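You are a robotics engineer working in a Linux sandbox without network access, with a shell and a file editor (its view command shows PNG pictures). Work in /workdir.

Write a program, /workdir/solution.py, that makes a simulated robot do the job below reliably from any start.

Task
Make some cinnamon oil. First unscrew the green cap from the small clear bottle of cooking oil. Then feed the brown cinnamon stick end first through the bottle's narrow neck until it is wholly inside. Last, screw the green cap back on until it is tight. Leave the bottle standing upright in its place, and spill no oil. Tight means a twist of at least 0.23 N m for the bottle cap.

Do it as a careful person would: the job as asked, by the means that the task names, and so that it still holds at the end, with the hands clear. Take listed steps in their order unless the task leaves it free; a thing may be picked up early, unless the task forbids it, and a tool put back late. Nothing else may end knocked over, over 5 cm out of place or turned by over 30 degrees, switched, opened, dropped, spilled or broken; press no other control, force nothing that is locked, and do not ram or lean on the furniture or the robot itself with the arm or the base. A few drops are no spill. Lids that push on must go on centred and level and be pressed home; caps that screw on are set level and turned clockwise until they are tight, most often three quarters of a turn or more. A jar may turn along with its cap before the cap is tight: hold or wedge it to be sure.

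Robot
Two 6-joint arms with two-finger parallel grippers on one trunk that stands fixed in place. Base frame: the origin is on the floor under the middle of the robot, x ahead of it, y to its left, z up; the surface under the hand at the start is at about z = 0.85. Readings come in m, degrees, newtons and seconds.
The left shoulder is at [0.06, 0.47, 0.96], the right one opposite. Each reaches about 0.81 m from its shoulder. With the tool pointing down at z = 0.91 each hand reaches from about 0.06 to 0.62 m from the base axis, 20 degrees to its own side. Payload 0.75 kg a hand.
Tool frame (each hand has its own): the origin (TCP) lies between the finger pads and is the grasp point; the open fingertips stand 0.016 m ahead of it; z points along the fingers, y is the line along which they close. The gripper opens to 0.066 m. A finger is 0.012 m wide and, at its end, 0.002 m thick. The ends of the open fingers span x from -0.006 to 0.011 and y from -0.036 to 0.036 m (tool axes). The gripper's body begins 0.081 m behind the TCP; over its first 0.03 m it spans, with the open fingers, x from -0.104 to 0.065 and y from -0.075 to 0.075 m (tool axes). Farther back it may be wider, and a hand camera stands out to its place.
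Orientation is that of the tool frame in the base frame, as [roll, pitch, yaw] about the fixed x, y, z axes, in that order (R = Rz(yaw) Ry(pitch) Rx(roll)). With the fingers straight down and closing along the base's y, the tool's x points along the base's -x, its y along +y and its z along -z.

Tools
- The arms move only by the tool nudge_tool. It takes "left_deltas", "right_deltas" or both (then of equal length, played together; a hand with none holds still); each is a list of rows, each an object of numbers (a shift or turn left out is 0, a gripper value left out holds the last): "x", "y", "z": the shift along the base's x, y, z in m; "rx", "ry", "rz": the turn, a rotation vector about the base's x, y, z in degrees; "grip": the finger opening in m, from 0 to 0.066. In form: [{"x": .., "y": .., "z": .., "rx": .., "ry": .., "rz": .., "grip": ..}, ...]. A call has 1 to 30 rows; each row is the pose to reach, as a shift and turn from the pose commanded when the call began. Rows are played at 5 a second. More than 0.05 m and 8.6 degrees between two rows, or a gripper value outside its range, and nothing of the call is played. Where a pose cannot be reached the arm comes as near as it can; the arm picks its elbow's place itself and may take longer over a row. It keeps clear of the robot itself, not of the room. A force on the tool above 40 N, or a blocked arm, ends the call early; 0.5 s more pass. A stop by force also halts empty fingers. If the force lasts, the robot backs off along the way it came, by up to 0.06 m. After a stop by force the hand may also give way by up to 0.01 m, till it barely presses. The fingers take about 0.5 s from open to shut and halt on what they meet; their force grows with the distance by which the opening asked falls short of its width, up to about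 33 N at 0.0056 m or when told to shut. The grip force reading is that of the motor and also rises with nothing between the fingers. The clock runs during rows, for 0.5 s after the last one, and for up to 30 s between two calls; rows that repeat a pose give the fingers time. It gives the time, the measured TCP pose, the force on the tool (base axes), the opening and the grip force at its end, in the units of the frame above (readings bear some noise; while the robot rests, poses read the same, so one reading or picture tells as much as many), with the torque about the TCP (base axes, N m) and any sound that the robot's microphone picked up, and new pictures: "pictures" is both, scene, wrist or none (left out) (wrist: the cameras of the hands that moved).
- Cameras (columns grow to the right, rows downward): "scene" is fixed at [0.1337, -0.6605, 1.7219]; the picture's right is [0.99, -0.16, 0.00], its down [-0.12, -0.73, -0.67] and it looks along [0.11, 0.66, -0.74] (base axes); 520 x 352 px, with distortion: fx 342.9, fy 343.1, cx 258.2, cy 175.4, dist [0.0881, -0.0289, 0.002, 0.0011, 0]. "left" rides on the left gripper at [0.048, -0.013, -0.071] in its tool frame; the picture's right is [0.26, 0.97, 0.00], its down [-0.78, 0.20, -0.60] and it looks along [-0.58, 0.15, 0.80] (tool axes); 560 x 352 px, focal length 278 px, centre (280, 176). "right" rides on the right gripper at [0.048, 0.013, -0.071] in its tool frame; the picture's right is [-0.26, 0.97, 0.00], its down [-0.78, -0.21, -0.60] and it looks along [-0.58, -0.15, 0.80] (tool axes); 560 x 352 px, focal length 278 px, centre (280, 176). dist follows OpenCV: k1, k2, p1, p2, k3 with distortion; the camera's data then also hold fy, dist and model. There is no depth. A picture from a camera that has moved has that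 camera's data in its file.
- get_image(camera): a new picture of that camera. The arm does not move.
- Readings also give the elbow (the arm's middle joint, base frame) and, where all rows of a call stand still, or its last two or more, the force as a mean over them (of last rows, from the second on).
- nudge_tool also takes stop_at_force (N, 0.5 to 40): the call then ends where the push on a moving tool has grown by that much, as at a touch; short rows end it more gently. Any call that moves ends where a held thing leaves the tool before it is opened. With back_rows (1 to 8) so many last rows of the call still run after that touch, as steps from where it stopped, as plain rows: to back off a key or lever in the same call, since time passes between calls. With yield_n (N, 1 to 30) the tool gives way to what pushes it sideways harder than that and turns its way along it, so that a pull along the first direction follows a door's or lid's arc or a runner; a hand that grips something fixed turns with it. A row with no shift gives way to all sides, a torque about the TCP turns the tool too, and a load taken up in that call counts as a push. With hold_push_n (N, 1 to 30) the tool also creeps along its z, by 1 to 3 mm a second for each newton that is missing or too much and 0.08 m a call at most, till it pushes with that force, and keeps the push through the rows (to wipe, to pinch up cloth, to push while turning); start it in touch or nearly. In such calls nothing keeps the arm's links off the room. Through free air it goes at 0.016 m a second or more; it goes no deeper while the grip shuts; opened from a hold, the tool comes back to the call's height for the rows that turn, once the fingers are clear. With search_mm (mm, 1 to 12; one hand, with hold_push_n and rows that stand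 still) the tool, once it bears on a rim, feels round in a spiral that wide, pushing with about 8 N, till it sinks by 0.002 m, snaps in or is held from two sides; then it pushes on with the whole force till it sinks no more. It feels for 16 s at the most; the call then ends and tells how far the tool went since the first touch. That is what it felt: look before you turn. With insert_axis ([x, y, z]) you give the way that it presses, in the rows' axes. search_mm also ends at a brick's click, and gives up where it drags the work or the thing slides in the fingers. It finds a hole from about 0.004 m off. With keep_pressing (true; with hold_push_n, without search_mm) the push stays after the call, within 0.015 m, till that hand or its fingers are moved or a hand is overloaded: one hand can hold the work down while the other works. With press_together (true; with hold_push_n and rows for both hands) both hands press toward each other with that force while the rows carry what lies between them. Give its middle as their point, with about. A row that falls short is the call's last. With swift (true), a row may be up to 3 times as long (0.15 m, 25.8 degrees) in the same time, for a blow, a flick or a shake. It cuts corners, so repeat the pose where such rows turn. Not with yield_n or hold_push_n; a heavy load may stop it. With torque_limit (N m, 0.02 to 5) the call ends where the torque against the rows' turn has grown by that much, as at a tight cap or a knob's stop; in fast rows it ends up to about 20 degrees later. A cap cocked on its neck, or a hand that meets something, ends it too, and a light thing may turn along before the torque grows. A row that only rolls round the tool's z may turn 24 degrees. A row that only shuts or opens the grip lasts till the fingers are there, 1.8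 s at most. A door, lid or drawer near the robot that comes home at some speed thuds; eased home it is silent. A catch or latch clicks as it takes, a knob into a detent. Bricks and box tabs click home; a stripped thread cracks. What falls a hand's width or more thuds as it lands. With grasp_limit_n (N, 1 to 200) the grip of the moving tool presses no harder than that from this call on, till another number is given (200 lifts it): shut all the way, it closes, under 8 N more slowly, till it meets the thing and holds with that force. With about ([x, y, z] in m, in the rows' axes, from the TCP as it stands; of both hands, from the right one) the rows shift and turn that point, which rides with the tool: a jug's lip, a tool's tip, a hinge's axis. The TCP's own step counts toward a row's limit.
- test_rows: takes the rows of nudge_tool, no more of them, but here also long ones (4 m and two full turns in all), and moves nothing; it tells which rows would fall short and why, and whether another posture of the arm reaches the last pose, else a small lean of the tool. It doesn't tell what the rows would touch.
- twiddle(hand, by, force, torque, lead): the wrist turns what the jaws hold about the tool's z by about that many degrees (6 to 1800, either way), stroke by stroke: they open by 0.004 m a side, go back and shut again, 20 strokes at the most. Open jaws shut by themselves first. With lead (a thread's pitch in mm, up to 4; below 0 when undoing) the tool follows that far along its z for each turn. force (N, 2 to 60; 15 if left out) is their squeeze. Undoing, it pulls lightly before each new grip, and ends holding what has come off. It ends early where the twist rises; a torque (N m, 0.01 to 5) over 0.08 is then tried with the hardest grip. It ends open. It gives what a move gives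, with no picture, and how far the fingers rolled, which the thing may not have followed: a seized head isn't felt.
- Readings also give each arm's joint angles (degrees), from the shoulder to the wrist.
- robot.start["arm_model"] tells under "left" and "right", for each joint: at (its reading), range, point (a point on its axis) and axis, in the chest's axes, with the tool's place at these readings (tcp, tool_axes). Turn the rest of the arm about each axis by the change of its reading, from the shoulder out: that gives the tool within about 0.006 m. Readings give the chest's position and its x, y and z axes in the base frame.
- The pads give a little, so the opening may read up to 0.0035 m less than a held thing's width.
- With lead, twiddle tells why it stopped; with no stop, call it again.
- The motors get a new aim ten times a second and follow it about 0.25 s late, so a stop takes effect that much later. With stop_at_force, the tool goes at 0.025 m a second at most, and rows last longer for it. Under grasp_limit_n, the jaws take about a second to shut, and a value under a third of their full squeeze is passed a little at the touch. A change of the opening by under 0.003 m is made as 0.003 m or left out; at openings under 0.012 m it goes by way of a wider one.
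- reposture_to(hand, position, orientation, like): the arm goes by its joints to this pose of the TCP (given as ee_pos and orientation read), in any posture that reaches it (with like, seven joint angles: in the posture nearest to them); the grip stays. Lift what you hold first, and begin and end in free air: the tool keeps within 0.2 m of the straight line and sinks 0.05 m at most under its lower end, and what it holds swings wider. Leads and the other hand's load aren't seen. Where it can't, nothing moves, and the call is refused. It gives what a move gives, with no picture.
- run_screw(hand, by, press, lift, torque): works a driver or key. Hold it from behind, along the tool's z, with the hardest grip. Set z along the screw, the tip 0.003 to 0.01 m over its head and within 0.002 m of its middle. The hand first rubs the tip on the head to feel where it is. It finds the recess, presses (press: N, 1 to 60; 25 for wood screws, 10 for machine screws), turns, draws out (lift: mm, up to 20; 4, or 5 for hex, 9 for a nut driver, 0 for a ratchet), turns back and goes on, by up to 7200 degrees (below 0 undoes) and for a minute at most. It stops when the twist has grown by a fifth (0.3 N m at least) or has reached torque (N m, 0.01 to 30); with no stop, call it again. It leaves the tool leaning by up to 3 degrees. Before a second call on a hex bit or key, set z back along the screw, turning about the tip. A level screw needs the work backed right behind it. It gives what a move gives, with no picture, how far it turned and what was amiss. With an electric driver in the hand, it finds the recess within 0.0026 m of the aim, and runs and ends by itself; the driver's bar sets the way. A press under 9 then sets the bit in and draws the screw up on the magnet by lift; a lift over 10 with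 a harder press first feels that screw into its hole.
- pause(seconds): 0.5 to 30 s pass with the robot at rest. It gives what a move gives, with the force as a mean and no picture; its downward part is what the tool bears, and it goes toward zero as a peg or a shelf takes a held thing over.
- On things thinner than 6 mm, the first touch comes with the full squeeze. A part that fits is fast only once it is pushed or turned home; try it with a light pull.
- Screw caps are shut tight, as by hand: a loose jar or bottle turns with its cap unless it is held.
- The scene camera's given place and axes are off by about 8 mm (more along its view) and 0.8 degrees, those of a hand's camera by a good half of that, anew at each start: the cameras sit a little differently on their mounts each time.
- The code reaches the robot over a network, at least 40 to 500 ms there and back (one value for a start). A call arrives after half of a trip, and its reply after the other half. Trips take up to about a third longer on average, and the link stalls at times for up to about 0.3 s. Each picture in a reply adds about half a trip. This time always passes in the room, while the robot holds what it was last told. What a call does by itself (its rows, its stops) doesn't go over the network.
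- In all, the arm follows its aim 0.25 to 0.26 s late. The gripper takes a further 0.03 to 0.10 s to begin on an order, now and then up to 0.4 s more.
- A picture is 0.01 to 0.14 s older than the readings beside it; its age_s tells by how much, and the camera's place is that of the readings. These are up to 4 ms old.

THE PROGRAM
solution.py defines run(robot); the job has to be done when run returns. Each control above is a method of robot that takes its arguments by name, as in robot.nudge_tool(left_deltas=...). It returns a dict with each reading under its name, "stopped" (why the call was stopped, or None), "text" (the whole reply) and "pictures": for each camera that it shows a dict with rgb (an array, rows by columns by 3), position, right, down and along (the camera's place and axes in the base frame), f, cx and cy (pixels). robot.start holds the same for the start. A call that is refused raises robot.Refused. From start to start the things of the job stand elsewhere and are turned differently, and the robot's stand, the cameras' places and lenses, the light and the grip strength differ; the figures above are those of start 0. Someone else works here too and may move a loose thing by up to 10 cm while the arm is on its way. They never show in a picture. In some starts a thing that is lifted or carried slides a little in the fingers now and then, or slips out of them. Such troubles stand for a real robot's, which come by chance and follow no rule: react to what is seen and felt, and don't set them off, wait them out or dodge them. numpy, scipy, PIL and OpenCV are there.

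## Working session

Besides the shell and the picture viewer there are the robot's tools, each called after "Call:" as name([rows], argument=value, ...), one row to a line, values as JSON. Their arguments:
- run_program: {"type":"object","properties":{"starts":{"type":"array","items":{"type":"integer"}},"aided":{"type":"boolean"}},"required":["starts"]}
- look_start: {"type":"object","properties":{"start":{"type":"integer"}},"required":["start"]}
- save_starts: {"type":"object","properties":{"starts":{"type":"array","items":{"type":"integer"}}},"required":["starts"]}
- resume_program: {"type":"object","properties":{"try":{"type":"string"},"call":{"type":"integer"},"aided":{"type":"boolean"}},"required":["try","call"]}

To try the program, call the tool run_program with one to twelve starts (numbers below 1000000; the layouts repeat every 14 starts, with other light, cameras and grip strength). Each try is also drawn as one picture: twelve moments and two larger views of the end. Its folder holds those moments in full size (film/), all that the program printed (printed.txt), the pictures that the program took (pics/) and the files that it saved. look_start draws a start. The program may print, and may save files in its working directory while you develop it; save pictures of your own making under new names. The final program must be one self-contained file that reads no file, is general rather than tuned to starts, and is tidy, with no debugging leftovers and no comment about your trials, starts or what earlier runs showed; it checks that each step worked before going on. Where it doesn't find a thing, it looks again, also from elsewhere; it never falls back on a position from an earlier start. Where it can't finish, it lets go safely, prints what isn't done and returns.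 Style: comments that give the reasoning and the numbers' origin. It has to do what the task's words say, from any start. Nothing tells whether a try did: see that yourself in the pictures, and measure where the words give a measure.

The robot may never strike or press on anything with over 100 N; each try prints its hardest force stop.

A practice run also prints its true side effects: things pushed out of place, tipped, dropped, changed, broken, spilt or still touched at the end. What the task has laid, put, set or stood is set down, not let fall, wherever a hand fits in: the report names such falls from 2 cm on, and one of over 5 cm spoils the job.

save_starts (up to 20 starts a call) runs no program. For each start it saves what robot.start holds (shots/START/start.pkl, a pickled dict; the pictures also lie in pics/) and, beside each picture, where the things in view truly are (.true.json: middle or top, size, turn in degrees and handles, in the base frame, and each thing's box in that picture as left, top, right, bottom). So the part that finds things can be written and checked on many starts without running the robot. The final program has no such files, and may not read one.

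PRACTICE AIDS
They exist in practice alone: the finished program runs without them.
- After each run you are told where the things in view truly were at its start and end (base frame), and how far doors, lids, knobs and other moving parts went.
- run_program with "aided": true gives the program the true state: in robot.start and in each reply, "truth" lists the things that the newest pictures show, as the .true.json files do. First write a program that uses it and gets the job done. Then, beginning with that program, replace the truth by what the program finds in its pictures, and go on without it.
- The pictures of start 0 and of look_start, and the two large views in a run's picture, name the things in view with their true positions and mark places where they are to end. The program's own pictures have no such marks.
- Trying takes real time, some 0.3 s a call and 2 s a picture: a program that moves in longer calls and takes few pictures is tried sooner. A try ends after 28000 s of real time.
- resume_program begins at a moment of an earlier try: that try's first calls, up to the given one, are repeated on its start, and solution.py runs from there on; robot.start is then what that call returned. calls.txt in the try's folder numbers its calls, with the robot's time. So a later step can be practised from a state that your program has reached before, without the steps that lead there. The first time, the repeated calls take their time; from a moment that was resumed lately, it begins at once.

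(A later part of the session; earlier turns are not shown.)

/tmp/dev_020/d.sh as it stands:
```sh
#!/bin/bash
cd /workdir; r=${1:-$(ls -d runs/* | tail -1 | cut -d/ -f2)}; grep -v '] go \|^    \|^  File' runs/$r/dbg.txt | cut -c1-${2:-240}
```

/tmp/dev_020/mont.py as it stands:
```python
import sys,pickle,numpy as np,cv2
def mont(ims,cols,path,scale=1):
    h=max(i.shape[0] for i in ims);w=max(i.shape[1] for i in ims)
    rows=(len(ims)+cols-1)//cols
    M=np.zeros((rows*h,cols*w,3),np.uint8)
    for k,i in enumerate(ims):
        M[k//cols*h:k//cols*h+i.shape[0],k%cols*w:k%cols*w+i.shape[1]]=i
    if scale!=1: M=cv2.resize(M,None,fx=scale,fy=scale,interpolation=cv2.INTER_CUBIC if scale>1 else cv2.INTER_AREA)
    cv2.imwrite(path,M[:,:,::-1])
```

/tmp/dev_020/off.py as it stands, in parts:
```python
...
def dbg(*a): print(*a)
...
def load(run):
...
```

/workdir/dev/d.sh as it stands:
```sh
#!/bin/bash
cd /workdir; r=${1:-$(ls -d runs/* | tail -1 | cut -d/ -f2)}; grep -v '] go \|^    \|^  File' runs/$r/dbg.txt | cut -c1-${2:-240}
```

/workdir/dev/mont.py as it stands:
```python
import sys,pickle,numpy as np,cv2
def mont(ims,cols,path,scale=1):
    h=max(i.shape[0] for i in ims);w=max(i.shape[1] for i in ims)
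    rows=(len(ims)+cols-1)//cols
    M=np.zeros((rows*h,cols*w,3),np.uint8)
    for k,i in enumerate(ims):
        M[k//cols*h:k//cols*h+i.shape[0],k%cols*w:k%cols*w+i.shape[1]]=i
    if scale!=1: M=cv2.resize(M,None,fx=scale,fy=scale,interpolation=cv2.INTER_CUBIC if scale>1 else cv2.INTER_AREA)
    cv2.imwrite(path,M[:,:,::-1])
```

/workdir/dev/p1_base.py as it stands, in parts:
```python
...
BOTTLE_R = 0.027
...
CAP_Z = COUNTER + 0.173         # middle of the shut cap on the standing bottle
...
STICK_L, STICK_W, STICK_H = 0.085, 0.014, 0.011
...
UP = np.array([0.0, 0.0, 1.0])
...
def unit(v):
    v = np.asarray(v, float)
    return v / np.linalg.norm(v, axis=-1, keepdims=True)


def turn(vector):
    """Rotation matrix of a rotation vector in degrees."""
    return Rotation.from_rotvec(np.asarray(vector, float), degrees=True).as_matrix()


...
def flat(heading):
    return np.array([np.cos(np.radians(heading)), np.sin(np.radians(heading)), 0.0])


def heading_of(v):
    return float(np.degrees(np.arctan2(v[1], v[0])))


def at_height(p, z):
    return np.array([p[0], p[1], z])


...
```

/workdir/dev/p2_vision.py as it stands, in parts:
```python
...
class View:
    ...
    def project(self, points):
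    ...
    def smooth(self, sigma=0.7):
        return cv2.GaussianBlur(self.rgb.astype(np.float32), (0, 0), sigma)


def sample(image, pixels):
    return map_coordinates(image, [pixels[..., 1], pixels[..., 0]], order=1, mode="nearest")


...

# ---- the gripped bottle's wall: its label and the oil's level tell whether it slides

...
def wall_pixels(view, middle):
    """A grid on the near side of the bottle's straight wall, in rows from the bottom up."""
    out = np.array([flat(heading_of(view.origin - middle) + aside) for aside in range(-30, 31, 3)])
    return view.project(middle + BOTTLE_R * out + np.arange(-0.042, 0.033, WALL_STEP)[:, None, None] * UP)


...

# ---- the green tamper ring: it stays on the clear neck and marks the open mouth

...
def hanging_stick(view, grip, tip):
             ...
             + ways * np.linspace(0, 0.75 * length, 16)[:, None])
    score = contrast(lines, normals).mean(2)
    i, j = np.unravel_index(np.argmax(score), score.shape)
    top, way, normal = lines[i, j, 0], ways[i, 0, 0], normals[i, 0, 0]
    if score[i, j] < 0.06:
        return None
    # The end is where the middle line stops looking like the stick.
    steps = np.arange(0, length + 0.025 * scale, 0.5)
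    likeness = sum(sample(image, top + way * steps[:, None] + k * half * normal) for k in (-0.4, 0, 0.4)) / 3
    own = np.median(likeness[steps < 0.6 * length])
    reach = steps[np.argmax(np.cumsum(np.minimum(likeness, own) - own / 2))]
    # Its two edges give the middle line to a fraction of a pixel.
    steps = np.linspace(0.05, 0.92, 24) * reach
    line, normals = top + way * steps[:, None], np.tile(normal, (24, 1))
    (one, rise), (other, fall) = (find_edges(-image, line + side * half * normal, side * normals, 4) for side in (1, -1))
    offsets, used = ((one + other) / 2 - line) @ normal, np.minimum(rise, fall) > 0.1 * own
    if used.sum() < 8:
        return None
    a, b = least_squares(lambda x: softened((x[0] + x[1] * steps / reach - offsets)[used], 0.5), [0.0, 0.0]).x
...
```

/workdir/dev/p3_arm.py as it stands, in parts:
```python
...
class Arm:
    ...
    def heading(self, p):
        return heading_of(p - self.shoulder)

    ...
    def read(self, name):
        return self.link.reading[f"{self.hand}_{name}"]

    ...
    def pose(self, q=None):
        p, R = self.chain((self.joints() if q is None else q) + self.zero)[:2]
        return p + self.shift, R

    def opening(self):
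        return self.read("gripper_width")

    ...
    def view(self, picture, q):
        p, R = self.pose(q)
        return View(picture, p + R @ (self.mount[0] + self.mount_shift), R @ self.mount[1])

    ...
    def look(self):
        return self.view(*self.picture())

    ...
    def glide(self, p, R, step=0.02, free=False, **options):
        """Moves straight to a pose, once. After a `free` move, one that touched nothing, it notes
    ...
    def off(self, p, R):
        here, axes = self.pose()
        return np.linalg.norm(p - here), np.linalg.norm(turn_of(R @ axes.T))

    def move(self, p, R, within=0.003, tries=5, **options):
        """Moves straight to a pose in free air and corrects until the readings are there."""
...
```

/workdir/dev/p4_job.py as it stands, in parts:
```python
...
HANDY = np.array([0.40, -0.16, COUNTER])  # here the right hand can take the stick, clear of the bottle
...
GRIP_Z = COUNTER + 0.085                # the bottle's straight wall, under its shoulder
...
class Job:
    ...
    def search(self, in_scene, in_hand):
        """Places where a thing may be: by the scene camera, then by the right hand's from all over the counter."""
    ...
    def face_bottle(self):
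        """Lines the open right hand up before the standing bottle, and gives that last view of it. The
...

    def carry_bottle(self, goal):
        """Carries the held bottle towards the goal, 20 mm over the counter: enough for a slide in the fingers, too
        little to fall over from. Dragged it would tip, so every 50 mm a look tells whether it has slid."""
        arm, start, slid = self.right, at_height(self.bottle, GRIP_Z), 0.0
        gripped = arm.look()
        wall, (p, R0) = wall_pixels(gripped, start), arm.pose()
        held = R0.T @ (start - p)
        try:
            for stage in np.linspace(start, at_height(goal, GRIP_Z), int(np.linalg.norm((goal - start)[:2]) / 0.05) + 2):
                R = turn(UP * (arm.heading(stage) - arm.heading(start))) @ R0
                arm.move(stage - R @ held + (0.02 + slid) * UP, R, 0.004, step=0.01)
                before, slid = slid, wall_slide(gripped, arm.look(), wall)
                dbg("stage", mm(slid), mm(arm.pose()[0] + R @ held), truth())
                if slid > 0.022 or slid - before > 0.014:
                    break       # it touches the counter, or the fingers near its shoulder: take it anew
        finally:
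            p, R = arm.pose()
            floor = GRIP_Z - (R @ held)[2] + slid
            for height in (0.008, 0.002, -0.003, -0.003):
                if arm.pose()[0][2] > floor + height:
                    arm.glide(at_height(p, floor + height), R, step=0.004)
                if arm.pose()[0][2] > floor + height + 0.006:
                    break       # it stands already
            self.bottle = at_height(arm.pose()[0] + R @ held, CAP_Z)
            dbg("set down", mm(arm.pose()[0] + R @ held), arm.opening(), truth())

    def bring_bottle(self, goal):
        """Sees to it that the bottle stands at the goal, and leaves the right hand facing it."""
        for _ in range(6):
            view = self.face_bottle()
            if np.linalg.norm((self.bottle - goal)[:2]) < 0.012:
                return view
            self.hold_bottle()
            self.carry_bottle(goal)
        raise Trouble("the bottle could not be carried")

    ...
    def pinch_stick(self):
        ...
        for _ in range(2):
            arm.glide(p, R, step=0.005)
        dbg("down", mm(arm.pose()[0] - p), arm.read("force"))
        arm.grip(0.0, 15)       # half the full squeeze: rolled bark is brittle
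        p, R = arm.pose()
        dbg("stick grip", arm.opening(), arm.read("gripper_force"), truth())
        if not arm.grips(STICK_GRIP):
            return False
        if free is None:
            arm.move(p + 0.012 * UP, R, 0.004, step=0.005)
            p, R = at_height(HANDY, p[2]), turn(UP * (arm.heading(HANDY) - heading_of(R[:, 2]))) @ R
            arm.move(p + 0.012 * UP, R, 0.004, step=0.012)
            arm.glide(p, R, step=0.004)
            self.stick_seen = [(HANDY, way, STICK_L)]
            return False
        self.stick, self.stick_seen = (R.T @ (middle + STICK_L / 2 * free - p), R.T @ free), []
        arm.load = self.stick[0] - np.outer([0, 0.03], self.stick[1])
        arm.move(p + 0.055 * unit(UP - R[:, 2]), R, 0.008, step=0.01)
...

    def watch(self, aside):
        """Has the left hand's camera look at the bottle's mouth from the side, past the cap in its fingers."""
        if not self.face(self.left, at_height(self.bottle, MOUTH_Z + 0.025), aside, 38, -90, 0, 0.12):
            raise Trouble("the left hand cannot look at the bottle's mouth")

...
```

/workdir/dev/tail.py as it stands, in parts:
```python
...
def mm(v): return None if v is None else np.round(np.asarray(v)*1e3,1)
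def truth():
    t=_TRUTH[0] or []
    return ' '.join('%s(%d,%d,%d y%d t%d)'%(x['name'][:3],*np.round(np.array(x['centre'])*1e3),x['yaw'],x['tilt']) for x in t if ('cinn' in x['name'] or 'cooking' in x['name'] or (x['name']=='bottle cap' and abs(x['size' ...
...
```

View /workdir/runs/023_start23/film.png

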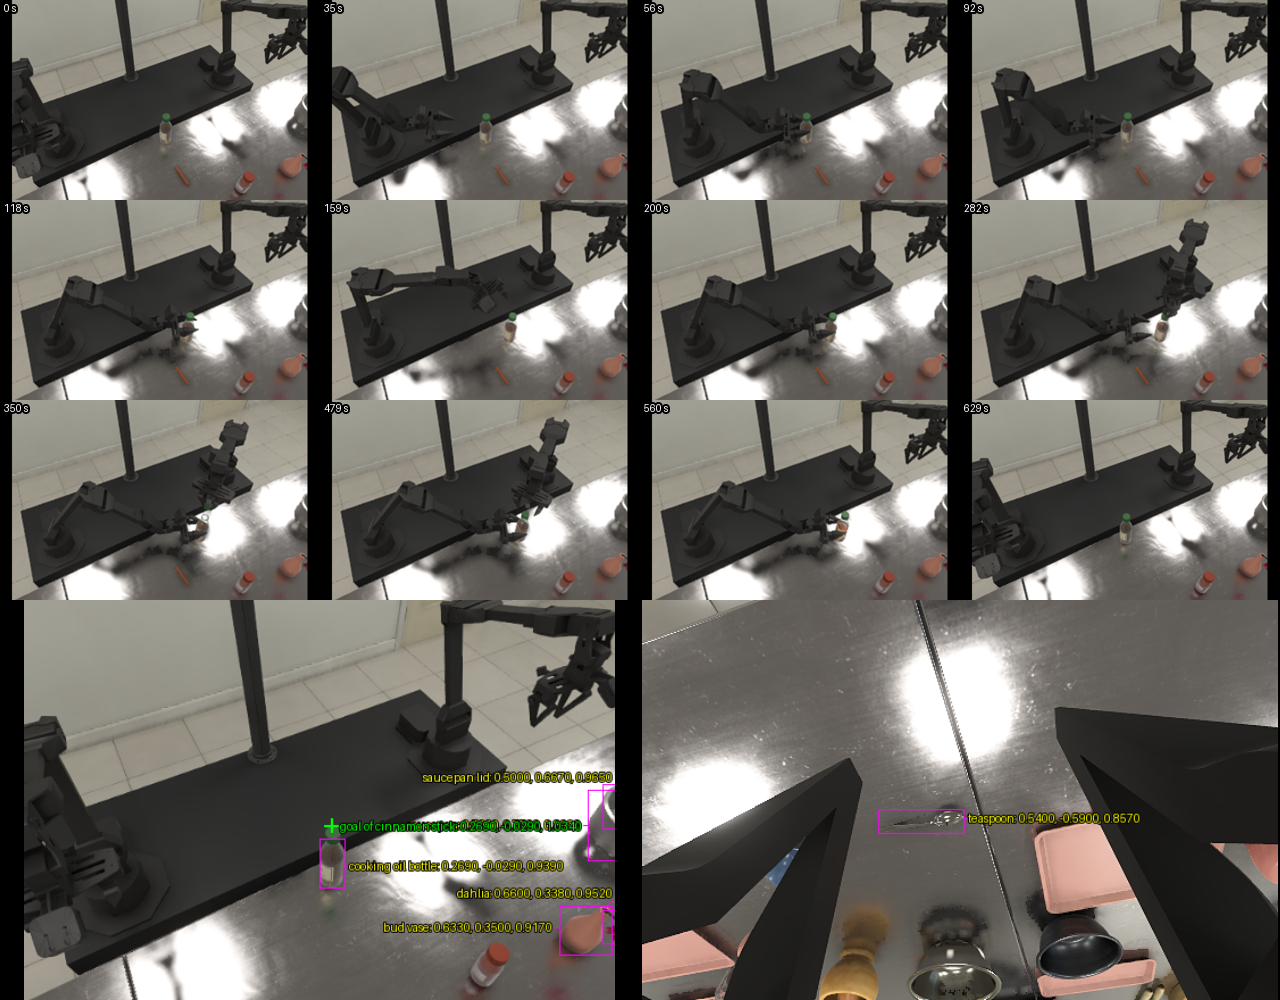

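```bash
cd /workdir; python3 dev/off.py 023_start23; python3 dev/off.py 023_start23 "[46,51,103,108,113,118,131,144,197,204,232,237]" 4 0.6
```

```text
0s -2r -1l 1l 3l 5r 7r 9s 11r 15r 19r 23r 27r 31r 37r 46r 51r 64r 73r 80r 94r 103r 108r 113r 118r 131r 144r 157r 160s 162r 166r 170r 174r 178r 182r 190r 197r 204r 221r 232r 237r 244r 249r 270r 274l 278l 282l 286l 290l 294l 299r 309l 318l 323l 328l 333l 338l 343l 348l 362l 372r 376s 379r 383r 388r 406l 411l 419l 424l 436l 450r 453r 457l 462l 467l 472l 477l 490r 499l 504l 509l 514l 519l 589r 598r 605r 610r 615r 620r 625r 646r
```

```bash
cd /workdir; for s in 17 18 25 7 12; do echo == $s; dev/d.sh 023_start$s 170 | grep 'stage\|set down\|TROUBLE\|tight\|tried\|seated\|stick up\|inside'; done
```

```text
== 17
[53 43s] stage 0.0 [390.5 107.3 956.4] coo(398,107,960 y91 t0) cin(398,-294,856 y40 t0) bot(398,107,1045 y91 t0)
[58 47s] stage 0.0 [358.5 113.4 951.7] coo(366,114,956 y94 t0) cin(398,-294,856 y40 t0) bot(367,114,1040 y94 t0)
[63 50s] stage 0.0 [331.5 119.8 957.5] coo(337,118,961 y100 t1) cin(398,-294,856 y40 t0) bot(336,117,1045 y100 t1)
[71 58s] set down [331.3 120.5 936.4] 0.0502 coo(337,118,939 y100 t2) cin(398,-294,856 y40 t0) bot(336,117,1024 y100 t2)
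[194 172s] stick up 0.0133 [-61.7   1.3  23.7] coo(338,118,939 y101 t0) cin(398,-216,907 y39 t1) bot(320,208,1124 y-18 t52)
[242 214s] inside 0.41 0.0
[269 231s] tried [-0.5  0.4 -1.8] 3.0087919429410994 coo(338,118,939 y101 t0) cin(343,119,942 y27 t101) bot(338,119,1035 y75 t1)
[284 240s] tried [ 0.3  0.2 -4.9] 2.700974034912612 coo(338,118,939 y101 t0) cin(343,119,942 y27 t101) bot(339,119,1031 y76 t1)
[286 243s] seated [-0.4  0.2 -9.7] coo(338,118,939 y101 t1) cin(336,116,896 y25 t101) bot(338,119,1027 y76 t1)
[369 312s] tight [0.1, 0.05, 0.26, 0.3, 0.42, 0.46, 0.46, 0.49, 0.73] 273 0.07 0.0304 coo(337,118,939 y101 t0) cin(335,116,896 y24 t101) bot(337,118,1024 y164 t0)
[401 340s] stage 0.0 [330.8 117.7 954.7] coo(337,117,959 y100 t0) cin(335,115,916 y25 t101) bot(337,117,1043 y165 t0)
[408 345s] stage 0.0 [359.  113.1 955.5] coo(365,113,960 y98 t0) cin(363,111,917 y23 t101) bot(365,113,1044 y162 t0)
[413 348s] stage 0.0 [390.5 107.1 955.2] coo(397,107,960 y95 t0) cin(395,105,917 y21 t101) bot(397,106,1044 y159 t0)
[419 354s] set down [388.9 108.4 934.5] 0.0504 coo(395,108,939 y96 t0) cin(393,106,896 y21 t101) bot(395,107,1024 y160 t0)
== 18
[142 140s] stick up 0.0133 [-59.4  -1.5  23.7] coo(334,113,939 y50 t0) cin(463,-176,908 y177 t0) bot(316,204,1126 y-80 t52)
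[204 195s] inside 0.24 0.0
[235 217s] tried [ 0.   0.5 -4.8] 0.6223360368434601 coo(333,117,939 y49 t0) cin(329,115,944 y29 t82) bot(334,118,1032 y25 t1)
[237 220s] seated [-0.2 -0.2 -9.7] coo(333,116,939 y49 t1) cin(333,120,896 y37 t80) bot(333,117,1027 y25 t1)
[332 303s] tight [0.06, 0.07, 0.27, 0.33, 0.37, 0.44, 0.47, 0.52, 0.66] 287 0.07 0.0303 coo(332,115,939 y49 t0) cin(333,114,896 y25 t74) bot(331,115,1024 y100 t0)
== 25
[57 46s] stage 4.5 [460.7  29.3 956. ] coo(460,33,946 y21 t1) cin(429,-101,856 y-97 t0) bot(458,33,1030 y21 t1)
[62 49s] stage 6.5 [428.7  51.2 957.3] coo(428,55,947 y25 t1) cin(429,-101,856 y-97 t0) bot(427,55,1032 y25 t1)
[67 52s] stage 6.5 [396.   73.3 960.2] coo(395,77,950 y28 t1) cin(429,-101,856 y-97 t0) bot(393,77,1034 y28 t1)
[72 56s] stage 5.0 [363.1  97.3 958.4] coo(362,101,948 y32 t1) cin(429,-101,856 y-97 t0) bot(360,102,1032 y32 t1)
[77 59s] stage 4.5 [331.4 119.1 959. ] coo(330,122,948 y35 t1) cin(429,-101,856 y-97 t0) bot(329,122,1033 y35 t1)
[81 63s] set down [331.6 119.7 950.2] 0.0504 coo(330,123,939 y35 t2) cin(429,-101,856 y-97 t0) bot(328,122,1024 y35 t2)
[206 177s] stick up 0.0133 [-62.1   0.7  23.7] coo(332,124,939 y35 t0) cin(372,-160,906 y-95 t1) bot(314,214,1124 y-96 t52)
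[250 215s] inside 0.32 0.01
[277 231s] tried [-0.2 -0.1 -3.4] 2.5216319737442285 coo(332,124,939 y35 t0) cin(332,128,942 y-95 t109) bot(333,124,1033 y10 t1)
[279 233s] seated [ 0.6  0.  -9.6] coo(333,125,939 y36 t1) cin(331,122,896 y-87 t111) bot(334,125,1027 y10 t1)
[365 304s] tight [0.09, 0.12, 0.23, 0.27, 0.38, 0.45, 0.49, 0.52, 0.83] 273 0.095 0.0299 coo(332,124,939 y36 t0) cin(330,121,896 y-86 t111) bot(332,125,1024 y99 t1)
[403 336s] stage 18.5 [332.3 118.5 956. ] coo(331,122,940 y37 t1) cin(327,120,897 y-95 t111) bot(329,123,1025 y100 t1)
[409 342s] set down [332.7 118.7 955.2] 0.0506 coo(331,123,939 y37 t2) cin(328,121,896 y-96 t111) bot(329,122,1024 y100 t2)
[438 364s] stage 0.0 [333.4 118.4 957.1] coo(332,123,961 y37 t0) cin(331,121,918 y-85 t111) bot(332,123,1046 y100 t0)
[445 369s] stage 0.0 [366.2  95.8 954.5] coo(365,101,959 y34 t0) cin(363,99,915 y-88 t111) bot(365,101,1043 y97 t0)
[450 372s] stage 0.0 [398.7  73.9 957. ] coo(398,79,961 y30 t0) cin(396,77,918 y-91 t112) bot(398,78,1046 y93 t0)
[455 376s] stage 0.0 [430.5  50.6 954.5] coo(430,56,959 y27 t0) cin(427,54,916 y-94 t111) bot(430,56,1043 y90 t0)
[460 379s] stage 0.0 [461.5  29.4 952.7] coo(461,34,957 y23 t0) cin(459,33,914 y-98 t111) bot(462,34,1042 y86 t0)
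[468 387s] set down [461.9  29.1 934.4] 0.0508 coo(462,34,939 y23 t0) cin(459,33,896 y-98 t111) bot(462,34,1024 y86 t0)
== 7
[55 42s] stage 0.0 [379.8 -20.2 952.4] coo(372,-9,956 y-98 t0) cin(464,-282,856 y-11 t0) bot(372,-9,1041 y-98 t0)
[60 46s] stage 0.0 [361.9  25.6 952.1] coo(353,36,956 y-94 t1) cin(464,-282,856 y-11 t0) bot(353,37,1040 y-94 t1)
[65 50s] stage 0.0 [345.5  74.  952.9] coo(335,84,956 y-90 t0) cin(464,-282,856 y-11 t0) bot(335,85,1041 y-90 t0)
[70 53s] stage 0.0 [329.1 119.8 956.5] coo(318,130,959 y-87 t0) cin(464,-282,856 y-11 t0) bot(318,129,1044 y-87 t0)
[78 60s] set down [330.4 120.5 936.3] 0.0508 coo(319,130,939 y-87 t1) cin(464,-282,856 y-11 t0) bot(319,129,1024 y-87 t1)
[195 165s] stick up 0.0133 [-59.5  -1.1  24.7] coo(319,132,939 y-87 t0) cin(460,-280,907 y-10 t0) bot(300,221,1120 y157 t51)
[196 168s] TROUBLE stopped (right hand): the held thing left the tool; the commanded pose is now the measured one coo(319,132,939 y-87 t0) cin(557,-56,856 y138 t180) bot(
[203 173s] inside 0.0 0.02
[256 224s] stick up 0.0122 [-61.   -1.3  24.8] coo(319,132,939 y-87 t0) cin(399,-146,908 y-136 t122) bot(302,220,1127 y157 t52)
[308 267s] inside 0.15 0.01
[342 287s] tried [-0.  -0.5 -4.7] 1.6954404878476812 coo(319,132,939 y-87 t0) cin(315,131,943 y-5 t109) bot(320,131,1032 y-114 t0)
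[344 289s] seated [ -0.2  -0.3 -10.6] coo(320,131,939 y-87 t0) cin(323,127,896 y-3 t110) bot(320,131,1027 y-114 t0)
[438 363s] tight [0.07, 0.07, 0.24, 0.3, 0.38, 0.47, 0.49, 0.49, 0.83] 273 0.07 0.0299 coo(321,131,939 y-87 t0) cin(323,126,896 y-3 t109) bot(321,132,1024 y-26 t0)
[470 389s] stage 0.0 [331.8 121.2 955.4] coo(320,131,960 y-87 t0) cin(322,126,916 y-4 t109) bot(320,131,1044 y-25 t0)
[475 392s] stage 0.0 [347.   74.1 954.4] coo(336,85,959 y-89 t0) cin(338,79,916 y-6 t109) bot(336,85,1043 y-27 t0)
[480 396s] stage 0.0 [362.3  28.8 954.9] coo(352,40,960 y-93 t0) cin(354,34,917 y-10 t109) bot(352,40,1044 y-31 t0)
[485 399s] stage 6.0 [378.6 -19.8 956.6] coo(367,-12,960 y-97 t4) cin(370,-16,917 y-25 t108) bot(364,-17,1044 y-35 t4)
[491 404s] set down [378.9 -19.9 937. ] 0.05 coo(367,-13,940 y-97 t4) cin(371,-16,897 y-25 t108) bot(364,-17,1024 y-35 t4)
== 12
[57 45s] stage 0.0 [523.3  78.  950.5] coo(524,78,955 y-79 t1) cin(350,-227,856 y55 t0) bot(525,79,1039 y-79 t1)
[62 48s] stage 0.0 [473.7  88.9 954.3] coo(475,89,959 y-75 t0) cin(350,-227,856 y55 t0) bot(475,89,1043 y-75 t0)
[67 52s] stage 0.0 [426.5  98.6 955.2] coo(427,99,960 y-71 t0) cin(350,-227,856 y55 t0) bot(427,99,1044 y-71 t0)
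[72 55s] stage 0.0 [379.1 109.5 956.4] coo(380,110,961 y-67 t0) cin(350,-227,856 y55 t0) bot(380,110,1046 y-67 t0)
[77 58s] stage 0.0 [330.8 120.6 954.6] coo(331,121,960 y-63 t0) cin(350,-227,856 y55 t0) bot(331,121,1044 y-63 t0)
[83 64s] set down [331.6 120.4 934. ] 0.0508 coo(332,121,939 y-63 t0) cin(350,-227,856 y55 t0) bot(332,121,1024 y-63 t0)
[215 178s] stick up 0.013 [-60.6   0.6  24.2] coo(331,121,939 y-62 t0) cin(298,-261,899 y54 t22) bot(313,212,1125 y177 t52)
[216 181s] TROUBLE stopped (right hand): the held thing left the tool; the commanded pose is now the measured one coo(331,121,939 y-62 t0) cin(254,-194,856 y19 t0) bot(31
[223 188s] inside 0.0 0.0
[248 210s] stick up 0.0133 [-61.2  -0.3  23.9] coo(331,121,939 y-62 t0) cin(250,-196,910 y19 t0) bot(313,212,1120 y177 t52)
[301 253s] inside 0.41 0.0
[328 269s] tried [-0.3 -0.5 -5.1] 2.2583166276591706 coo(331,121,939 y-62 t0) cin(335,121,943 y8 t98) bot(332,120,1031 y-89 t1)
[330 271s] seated [ 0.  -0.2 -8.3] coo(331,121,939 y-62 t0) cin(335,121,943 y8 t98) bot(332,121,1029 y-89 t0)
[410 337s] tight [0.08, 0.06, 0.08, 0.05, 0.23, 0.32, 0.39, 0.45, 0.53] 266 0.07500000000000001 0.0299 coo(331,121,939 y-62 t0) cin(328,118,896 y19 t100) bot(330,122,1024
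[440 363s] stage 0.0 [330.5 120.6 955. ] coo(329,121,959 y-61 t0) cin(327,117,916 y22 t100) bot(329,121,1043 y7 t0)
[447 368s] stage 0.0 [377.8 111.8 954.7] coo(377,112,958 y-65 t0) cin(374,109,915 y18 t100) bot(376,112,1043 y2 t0)
[452 371s] stage 0.0 [428.   98.6 953.6] coo(427,99,957 y-70 t0) cin(424,96,914 y14 t100) bot(427,99,1042 y-2 t0)
[457 374s] stage 0.0 [474.2  90.2 953.9] coo(473,90,957 y-73 t0) cin(470,88,914 y10 t100) bot(473,90,1042 y-6 t0)
[462 378s] stage 0.0 [523.8  77.8 953.1] coo(523,77,956 y-77 t1) cin(520,75,913 y5 t100) bot(523,78,1041 y-9 t1)
[470 386s] set down [523.6  78.5 936.4] 0.0504 coo(523,78,939 y-77 t1) cin(520,75,897 y5 t100) bot(521,79,1024 y-9 t1)
```

View /workdir/dev/m.png

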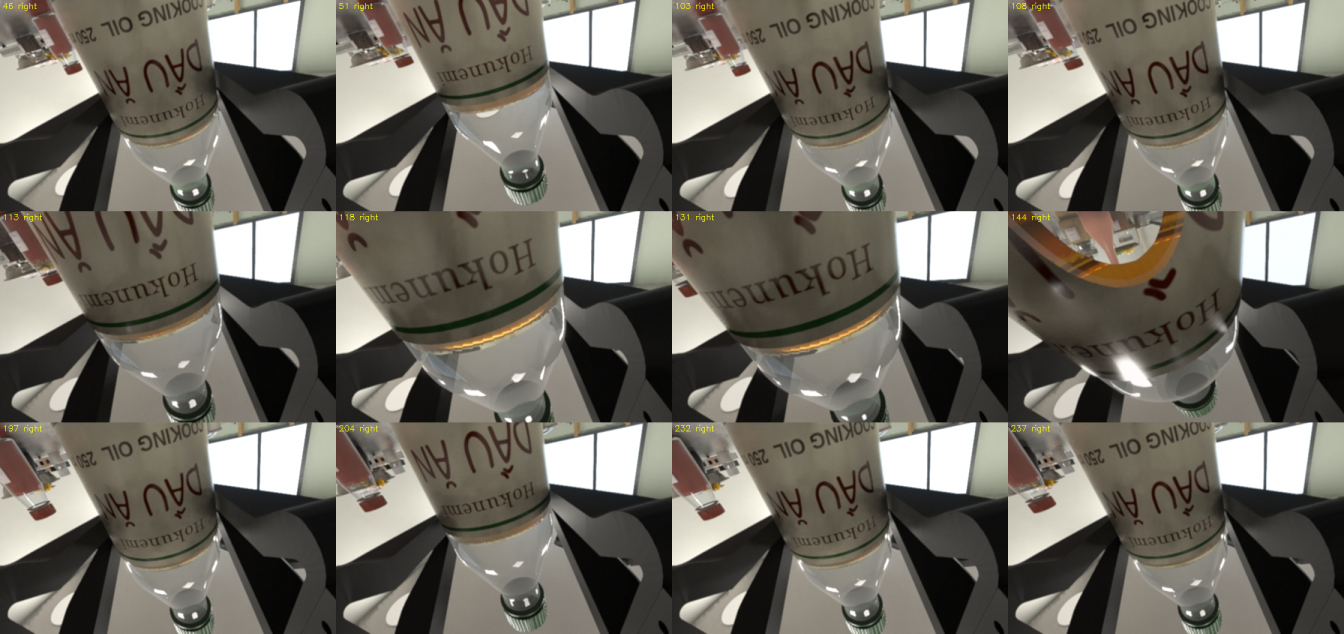

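```bash
cd /workdir; dev/d.sh 023_start7 220 | sed -n '/put_stick_in/,/screw_on/p' | grep -v '] ring'; grep -n '^19[5-7]\|^ *10[0-9] ' runs/023_start7/calls.txt | head; head -5 runs/023_start7/calls.txt
```

```text
[162 137s] ===== put_stick_in call 77
[171 144s] before bottle [ 332.3  124.  1012.6] moved 3.5 coo(319,132,939 y-87 t0) cin(464,-282,856 y-11 t0) bot(301,218,1124 y157 t51)
[173 145s] stick guess [ 464.1 -255.5  855.5]
[178 150s] stick [(array([ 0.4645, -0.2931,  0.8555]), array([ 0.9774, -0.2113, -0.    ]), 0.085943443992331)]
[182 152s] stick close [(array([1.6, 0.5, 0. ]), 1.0, 84.6)] [ 0.9774 -0.2113 -0.    ] coo(319,132,939 y-87 t0) cin(464,-282,856 y-11 t0) bot(300,221,1121 y157 t51)
[187 155s] stick close [(array([-0.4, -0.1,  0. ]), 1.0, 85.9)] [ 0.9774 -0.2113 -0.    ] coo(319,132,939 y-87 t0) cin(464,-282,856 y-11 t0) bot(300,221,1121 y157 t51)
[191 159s] down [ 1.2 -0.7  0.6] [-2.0, -1.3, -0.6]
[193 162s] stick grip 0.0133 13.8 coo(319,132,939 y-87 t0) cin(464,-281,856 y-10 t0) bot(300,221,1120 y157 t51)
[195 165s] stick up 0.0133 [-59.5  -1.1  24.7] coo(319,132,939 y-87 t0) cin(460,-280,907 y-10 t0) bot(300,221,1120 y157 t51)
[195 165s] ===== feed_stick call 94
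[195 165s] split
[196 168s] STOPPED reposture_to stopped (right hand): the held thing left the tool; the commanded pose is now the measured one
[196 168s] SOUND heard: thud
[196 168s] TROUBLE stopped (right hand): the held thing left the tool; the commanded pose is now the measured one coo(319,132,939 y-87 t0) cin(557,-56,856 y138 t180) bot(300,221,1120 y157 t51)
[203 173s] before bottle [ 332.4  123.8 1012.7] moved 0.2 coo(319,132,939 y-87 t0) cin(557,-56,856 y138 t180) bot(300,221,1120 y157 t51)
[203 173s] inside 0.0 0.02
[205 174s] stick guess [549.8 -35.1 855.5]
[210 180s] stick [(array([ 0.5634, -0.0694,  0.8555]), array([ 0.7253, -0.6885, -0.    ]), 0.08487434829186936)]
[214 182s] stick close [(array([-2. ,  4.3, -0. ]), 1.0, 85.1)] None coo(319,132,939 y-87 t0) cin(557,-56,856 y138 t180) bot(302,220,1124 y158 t52)
[219 186s] stick close [(array([ 0. , -0.7,  0. ]), 1.0, 87.1)] None coo(319,132,939 y-87 t0) cin(557,-56,856 y138 t180) bot(302,220,1125 y158 t52)
[223 190s] down [ 0.   1.9 -0.2] [16.5, 20.6, 5.2]
[225 193s] stick grip 0.0158 14.4 coo(319,132,939 y-87 t0) cin(560,-55,856 y151 t174) bot(302,220,1126 y158 t52)
[235 206s] stick guess [ 400. -160.  850.]
[239 208s] stick [(array([ 0.4085, -0.1548,  0.8555]), array([ 0.7455,  0.6665, -0.    ]), 0.0867390663046488)]
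[243 210s] stick close [(array([ 1.4,  0.5, -0. ]), 1.0, 87.1)] [ 0.7455  0.6665 -0.    ] coo(319,132,939 y-87 t0) cin(405,-145,856 y-137 t123) bot(302,220,1127 y158 t52)
[248 214s] stick close [(array([0.4, 0.4, 0. ]), 1.0, 90.3)] [ 0.7455  0.6665 -0.    ] coo(319,132,939 y-87 t0) cin(405,-145,856 y-137 t123) bot(302,220,1127 y158 t52)
[252 218s] down [0.1 1.  0.5] [-5.8, -4.8, -1.8]
[254 221s] stick grip 0.0122 12.6 coo(319,132,939 y-87 t0) cin(404,-143,856 y-136 t122) bot(302,220,1127 y157 t52)
[256 224s] stick up 0.0122 [-61.   -1.3  24.8] coo(319,132,939 y-87 t0) cin(399,-146,908 y-136 t122) bot(302,220,1127 y157 t52)
[256 224s] ===== feed_stick call 127
[268 235s] stick fit [-6.5  3.2  2.2] 0.8 coo(319,132,939 y-87 t0) cin(321,132,1096 y169 t90) bot(239,178,1125 y-153 t52)
[281 243s] stick fit [-0.7  0.5 -0.5] 1.2 coo(319,132,939 y-87 t0) cin(318,129,1089 y-116 t89) bot(300,221,1123 y156 t51)
[295 253s] in 0.2 [ 0.6 -0.1  1.5] coo(319,132,939 y-87 t0) cin(319,129,1066 y-81 t90) bot(300,221,1124 y156 t51)
[297 256s] deep 53.6 [ 0.4 -0.6 -1.9] coo(319,131,939 y-87 t0) cin(319,128,1019 y-74 t90) bot(300,221,1124 y156 t51)
[303 262s] dropped coo(319,132,939 y-87 t0) cin(315,131,943 y-5 t109) bot(299,221,1124 y156 t51)
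[308 267s] before bottle [ 332.2  123.7 1012.6] moved 0.2 coo(319,132,939 y-87 t0) cin(315,131,943 y-5 t109) bot(299,221,1124 y156 t51)
[308 267s] inside 0.15 0.01
[308 267s] ===== screw_on call 150
100:100 174.3 s reposture_to
101:101 174.4 s get_image
102:102 175.7 s reposture_to
103:103 178.7 s reposture_to
104:104 179.5 s nudge_tool
105:105 181.5 s reposture_to
106:106 182.3 s nudge_tool
107:107 184.9 s nudge_tool
108:108 185.7 s nudge_tool
109:109 188.0 s nudge_tool
1 1.2 s nudge_tool
2 2.6 s nudge_tool
3 4.2 s nudge_tool
4 5.5 s nudge_tool
5 5.9 s get_image
```

```bash
cd /workdir; cat > dev/t9.py <<'E'
exec(open('/workdir/dev/off.py').read().split("if __name__")[0])
import re
def feat(view,px):
    g=sample(np.log(view.smooth().mean(2)+20),px)
    return np.tanh(np.diff(g,axis=0)/0.05)
def ncc(a,b): return np.sum(a*b)/np.sqrt(np.sum(a*a)*np.sum(b*b))
for run in sorted(glob.glob('/workdir/runs/023_*')):
    run=run.split('/')[-1]; L,V=load(run); T=open(f'/workdir/runs/{run}/dbg.txt').read().split('\n')
    print(run)
    for l in T:
        m=re.match(r'\[(\d+) .*?\] (bottle grip|stage)',l)
        if not m: continue
        i=int(m.group(1)); coo=np.array(re.search(r'coo\((-?\d+),(-?\d+),(-?\d+) y-?\d+ t(\d+)',l).groups(),float)
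        if m.group(2)=='bottle grip':
            k=min(k for k in V if k>i); g=V[k]; first=True
            if g.name!='right': continue
            p,R=g.kw['p'],g.kw['R']; mid=at_height(p-0.002*R[:,2],GRIP_Z); px=wall_pixels(g,mid); held=R.T@(coo[:3]/1e3-p)
            out=np.array([flat(heading_of(g.origin - mid) + a) for a in range(-60, 61, 3)])
            px2=g.project(mid + BOTTLE_R * out + np.arange(-0.04, 0.08, 0.0007)[:, None, None] * UP)
        else:
            v=V[max(k for k in V if k<=i)]; p,R=v.kw['p'],v.kw['R']; d=R.T@(coo[:3]/1e3-p)-held
            print('  ',i,'true',(d*1e3).round(0),'tilt',coo[3],'meas',l.split('stage')[1][:5],'ncc %.2f %.2f'%(ncc(feat(g,px),feat(v,px)),ncc(feat(g,px2),feat(v,px2))))
for run,i in (('023_start7',196),('023_start12',216)):
    L,V=load(run); print(L[i][0],L[i][1],L[i][2]['right_ee_pos'],L[i][2]['right_orientation'],L[i][2]['t'],L[i][2]['right_joint angles'], [ (r['t'],r['right_ee_pos'],r['right_joint angles']) for n,k,r in L[i-3:i] if 't' in r][-1])
E
python3 dev/t9.py
```

```text
023_start12
   57 true [-0. -0. -0.] tilt 1.0 meas  0.0  ncc 0.92 0.92
   62 true [-1. -1.  0.] tilt 0.0 meas  0.0  ncc 0.91 0.90
   67 true [-1.  0.  0.] tilt 0.0 meas  0.0  ncc 0.81 0.81
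   72 true [-1. -0.  0.] tilt 0.0 meas  0.0  ncc 0.72 0.75
   77 true [-1.  0. -0.] tilt 0.0 meas  0.0  ncc 0.69 0.72
   440 true [ 0.  1. -0.] tilt 0.0 meas  0.0  ncc 0.93 0.91
   447 true [1. 0. 0.] tilt 0.0 meas  0.0  ncc 0.90 0.88
   452 true [1. 0. 0.] tilt 0.0 meas  0.0  ncc 0.78 0.80
   457 true [ 1.  0. -1.] tilt 0.0 meas  0.0  ncc 0.75 0.78
   462 true [ 1. -1. -1.] tilt 1.0 meas  0.0  ncc 0.71 0.74
023_start17
   53 true [ 0.  0. -1.] tilt 0.0 meas  0.0  ncc 0.71 0.80
   58 true [-0.  0. -0.] tilt 0.0 meas  0.0  ncc 0.62 0.73
   63 true [ 1.  1. -3.] tilt 1.0 meas  0.0  ncc 0.04 0.11
   401 true [-0.  0. -0.] tilt 0.0 meas  0.0  ncc 0.68 0.78
   408 true [-1.  1.  1.] tilt 0.0 meas  0.0  ncc 0.63 0.70
   413 true [-1.  1.  1.] tilt 0.0 meas  0.0  ncc 0.60 0.70
023_start18
023_start23
   53 true [18. -0.  3.] tilt 0.0 meas  18.5 ncc 0.01 0.06
   82 true [23. -1.  5.] tilt 1.0 meas  23.5 ncc 0.01 -0.00
   110 true [-0.  0. -0.] tilt 0.0 meas  0.0  ncc 0.96 0.95
   115 true [21.  0. -9.] tilt 1.0 meas  13.5 ncc 0.01 0.07
   120 true [ 30.  -1. -21.] tilt 1.0 meas  0.0  ncc 0.12 0.05
   133 true [ 30.  -1. -22.] tilt 1.0 meas  12.5 ncc 0.03 0.05
   146 true [ 29.  -1. -25.] tilt 16.0 meas  3.5  ncc 0.05 0.03
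   206 true [14. -0.  2.] tilt 0.0 meas  14.5 ncc 0.04 0.11
   239 true [1. 0. 0.] tilt 0.0 meas  0.0  ncc 0.95 0.94
   246 true [-0. -1.  0.] tilt 0.0 meas  0.0  ncc 0.97 0.95
   251 true [ 1. -0.  0.] tilt 0.0 meas  0.0  ncc 0.94 0.93
   607 true [-0. -0. -0.] tilt 0.0 meas  0.0  ncc 0.95 0.94
   612 true [-0. -0.  0.] tilt 0.0 meas  0.0  ncc 0.97 0.93
   617 true [-0.  0. -0.] tilt 0.0 meas  0.0  ncc 0.95 0.91
   622 true [-0.  1.  0.] tilt 0.0 meas  0.0  ncc 0.94 0.90
   627 true [ 1.  1. -4.] tilt 2.0 meas  2.0  ncc 0.02 0.04
023_start25
   57 true [14. -1. -1.] tilt 1.0 meas  4.5  ncc 0.04 0.04
   62 true [14. -1. -0.] tilt 1.0 meas  6.5  ncc 0.01 0.02
   67 true [14. -1. -0.] tilt 1.0 meas  6.5  ncc 0.03 0.02
   72 true [14. -1. -0.] tilt 1.0 meas  5.0  ncc 0.03 0.01
   77 true [15. -1. -1.] tilt 1.0 meas  4.5  ncc 0.01 0.00
   403 true [20. -0.  0.] tilt 1.0 meas  18.5 ncc 0.00 0.05
   438 true [ 0.  1. -0.] tilt 0.0 meas  0.0  ncc 0.76 0.79
   445 true [-1.  1. -0.] tilt 0.0 meas  0.0  ncc 0.68 0.74
   450 true [ 0.  1. -0.] tilt 0.0 meas  0.0  ncc 0.59 0.66
   455 true [-1.  1. -0.] tilt 0.0 meas  0.0  ncc 0.59 0.64
   460 true [-0.  1. -1.] tilt 0.0 meas  0.0  ncc 0.54 0.61
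023_start7
   55 true [ 0. -0.  1.] tilt 0.0 meas  0.0  ncc 0.79 0.83
   60 true [ 0. -0.  0.] tilt 1.0 meas  0.0  ncc 0.65 0.77
   65 true [ 1.  1. -0.] tilt 0.0 meas  0.0  ncc 0.57 0.71
   70 true [2. 1. 1.] tilt 0.0 meas  0.0  ncc 0.58 0.69
   470 true [-1. -1.  0.] tilt 0.0 meas  0.0  ncc 0.83 0.80
   475 true [-1. -1.  1.] tilt 0.0 meas  0.0  ncc 0.76 0.76
   480 true [-1. -1.  0.] tilt 0.0 meas  0.0  ncc 0.73 0.74
   485 true [ 1. -2. -4.] tilt 4.0 meas  6.0  ncc 0.10 0.13
reposture_to {'hand': 'right', 'position': [0.5452451168812945, -0.11025885391052664, 1.0779432929671786], 'orientation': [-111.14567676342723, 13.984369075642821, -61.39591494537202], 'like': [37.716165112305646, 14.07235385467989, 0.0, 93.09618908586536, -46.7350281436912, 4.915681701860442, -27.152865803806137]} [0.5484, -0.1074, 1.0515] [-113.7, 13.3, -62.1] 167.9 [37.9, 16.5, 0.0, 93.2, -49.1, 5.2, -24.9] (164.8, [0.4364, -0.2771, 0.9209], [28.7, 12.4, 0.0, 101.6, -3.9, 58.6, 43.9])
reposture_to {'hand': 'right', 'position': [0.3379209611560484, 0.041762377220328606, 1.1380909080947066], 'orientation': [162.63495843472728, -79.97182874471224, 113.45577831879174], 'like': [46.64659693999791, 16.120230607653934, 0.0, 85.54868495057171, 87.568659289513, 48.34542048599815, 79.75176912516159]} [0.3004, -0.1591, 0.9621] [179.9, -15.6, -172.4] 180.6 [47.3, 16.5, 0.0, 88.2, 10.0, 87.4, 38.1] (178.5, [0.2868, -0.2797, 0.9225], [38.5, -10.7, 0.0, 129.8, 2.9, 52.0, -19.0])
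```

```bash
cd /workdir; python3 - <<'E'
import re
p='dev/p2_vision.py'; s=open(p).read()
a=s.index("# ---- the gripped bottle's wall"); b=s.index("# ---- the green tamper ring")
s=s[:a]+'''# ---- the gripped bottle: its label, the oil's level and its shoulder tell whether it slides

def wall_pixels(view, middle):
    """A grid on the near side of the bottle, in rows from below the fingers up to the neck."""
    out = np.array([flat(heading_of(view.origin - middle) + aside) for aside in range(-60, 61, 3)])
    return view.project(middle + BOTTLE_R * out + np.arange(-0.04, 0.08, 0.0007)[:, None, None] * UP)


def likeness(before, now, pixels):
    """How well the edges on that grid match in two pictures: over 0.6 where only the
    room behind the bottle has changed, under 0.15 once it has slid by 3 mm."""
    old, new = (np.tanh(np.diff(sample(np.log(view.smooth().mean(2) + 20), pixels), axis=0) / 0.05).ravel()
                for view in (before, now))
    return unit(old) @ unit(new)


'''+s[b:]
s=s.replace('''    likeness = sum(sample(image, top + way * steps[:, None] + k * half * normal) for k in (-0.4, 0, 0.4)) / 3
    own = np.median(likeness[steps < 0.6 * length])
    reach = steps[np.argmax(np.cumsum(np.minimum(likeness, own) - own / 2))]''','''    brown = sum(sample(image, top + way * steps[:, None] + k * half * normal) for k in (-0.4, 0, 0.4)) / 3
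    own = np.median(brown[steps < 0.6 * length])
    reach = steps[np.argmax(np.cumsum(np.minimum(brown, own) - own / 2))]''')
open(p,'w').write(s)
p='dev/p4_job.py'; s=open(p).read()
a=s.index("    def carry_bottle"); b=s.index("    def bring_bottle")
s=s[:a]+'''    def carry_bottle(self, goal):
        """Carries the held bottle towards the goal, 15 mm over the counter: too low to fall over from. Once it has
        slid in the fingers it would drag and tip, so it is looked at every 40 mm and set down if it has."""
        arm, start = self.right, at_height(self.bottle, GRIP_Z)
        view = arm.look()
        wall, (p, R0) = wall_pixels(view, start), arm.pose()
        held = R0.T @ (start - p)
        try:
            for stage in np.linspace(start, at_height(goal, GRIP_Z), int(np.linalg.norm((goal - start)[:2]) / 0.04) + 2):
                R = turn(UP * (arm.heading(stage) - arm.heading(start))) @ R0
                arm.move(stage - R @ held + 0.015 * UP, R, 0.004, step=0.01)
                before, view = view, arm.look()
                dbg("stage", likeness(before, view, wall).round(2), mm(arm.pose()[0] + R @ held), truth())
                if likeness(before, view, wall) < 0.4:
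                    break
        finally:
            # Down in small steps, till the hand stays behind because the bottle stands.
            p, R = arm.pose()
            for height in np.arange(p[2] - 0.004, GRIP_Z - (R @ held)[2] - 0.007, -0.004):
                arm.glide(at_height(p, height), R, step=0.004)
                if arm.pose()[0][2] > height + 0.005:
                    break
            self.bottle = at_height(arm.pose()[0] + R @ held, CAP_Z)
            dbg("set down", mm(arm.pose()[0] + R @ held), arm.opening(), truth())

'''+s[b:]
s=s.replace('''        for _ in range(6):
            view = self.face_bottle()''','''        for _ in range(12):
            view = self.face_bottle()''')
old=s[s.index("        if free is None:\n            arm.move(p + 0.012"):s.index("    def watch(self")]
new='''        # Carried low over the free counter, it is easily had again if it slips.
        rise, spot = (0.012 * UP, at_height(HANDY, p[2])) if free is None else (0.04 * UP, at_height(HANDY - [0.05, 0.03, 0], p[2]))
        self.stick_seen, turned = [], turn(UP * (arm.heading(spot) - heading_of(R[:, 2] if free is None else p - arm.shoulder))) @ R
        arm.move(p + rise, R, 0.005, step=0.006)
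        arm.move(spot + rise, turned, 0.005, step=0.012)
        if free is None:
            arm.glide(spot, turned, step=0.004)
            self.stick_seen = [(HANDY, way, STICK_L)]
            return False
        self.stick = R.T @ (middle + STICK_L / 2 * free - p), R.T @ free
        arm.load = self.stick[0] - np.outer([0, 0.03], self.stick[1])
        dbg("stick up", arm.opening(), mm(self.stick[0]), truth())
        return True

'''
s=s.replace(old,new)
open(p,'w').write(s)
E
grep -n "def pinch_stick" -A45 dev/p4_job.py | tail -24; python3 - <<'E'
import json,glob
import numpy as np
for i in range(14):
    f=sorted(glob.glob(f'/workdir/shots/{i}/**/*scene*.true.json',recursive=True))[0]; t=json.load(open(f))
    t=t if isinstance(t,list) else t.get('things',t)
    print(i,[(x['name'][:4],np.round(x['centre'][:2],2).tolist(),round(x['yaw'])) for x in t if x['name'].startswith(('cinn','cook'))])
E
```

```text
493-        # Carried low over the free counter, it is easily had again if it slips.
494-        rise, spot = (0.012 * UP, at_height(HANDY, p[2])) if free is None else (0.04 * UP, at_height(HANDY - [0.05, 0.03, 0], p[2]))
495-        self.stick_seen, turned = [], turn(UP * (arm.heading(spot) - heading_of(R[:, 2] if free is None else p - arm.shoulder))) @ R
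496-        arm.move(p + rise, R, 0.005, step=0.006)
497-        arm.move(spot + rise, turned, 0.005, step=0.012)
498-        if free is None:
499-            arm.glide(spot, turned, step=0.004)
500-            self.stick_seen = [(HANDY, way, STICK_L)]
501-            return False
502-        self.stick = R.T @ (middle + STICK_L / 2 * free - p), R.T @ free
503-        arm.load = self.stick[0] - np.outer([0, 0.03], self.stick[1])
504-        dbg("stick up", arm.opening(), mm(self.stick[0]), truth())
505-        return True
506-
507-    def watch(self, aside):
508-        """Has the left hand's camera look at the bottle's mouth from the side, past the cap in its fingers."""
509-        if not self.face(self.left, at_height(self.bottle, MOUTH_Z + 0.025), aside, 38, -90, 0, 0.12):
510-            raise Trouble("the left hand cannot look at the bottle's mouth")
511-
512-    def stick_pose(self, height):
513-        """The right hand's pose that hangs the stick upright with its end `height` over the mouth."""
514-        tip, way = self.stick
515-        R = tool(self.right.heading(self.bottle) + 30, 10, 180)
516-        R = swing(R @ way, -UP) @ R
0 [('cook', [0.3, 0.06], -155), ('cinn', [0.46, -0.03], 14)]
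1 [('cook', [0.5, 0.1], 145), ('cinn', [0.48, -0.05], 45)]
2 [('cook', [0.5, -0.0], -175), ('cinn', [0.45, -0.16], 49)]
3 [('cook', [0.4, 0.11], 91), ('cinn', [0.4, -0.29], 40)]
4 [('cook', [0.34, 0.11], 50), ('cinn', [0.47, -0.18], 178)]
5 [('cook', [0.41, 0.04], 116), ('cinn', [0.52, -0.24], 115)]
6 [('cook', [0.31, 0.0], 167), ('cinn', [0.4, -0.06], 0)]
7 [('cook', [0.37, -0.01], -98), ('cinn', [0.46, -0.28], -11)]
8 [('cook', [0.42, 0.09], -46), ('cinn', [0.33, -0.06], 37)]
9 [('cook', [0.27, -0.03], -31), ('cinn', [0.46, -0.05], 5)]
10 [('cook', [0.32, 0.02], 177), ('cinn', [0.26, -0.14], -81)]
11 [('cook', [0.46, 0.03], 21), ('cinn', [0.43, -0.1], -97)]
12 [('cook', [0.52, 0.08], -79), ('cinn', [0.35, -0.23], 55)]
13 [('cook', [0.44, 0.06], 152), ('cinn', [0.42, -0.16], 31)]
```

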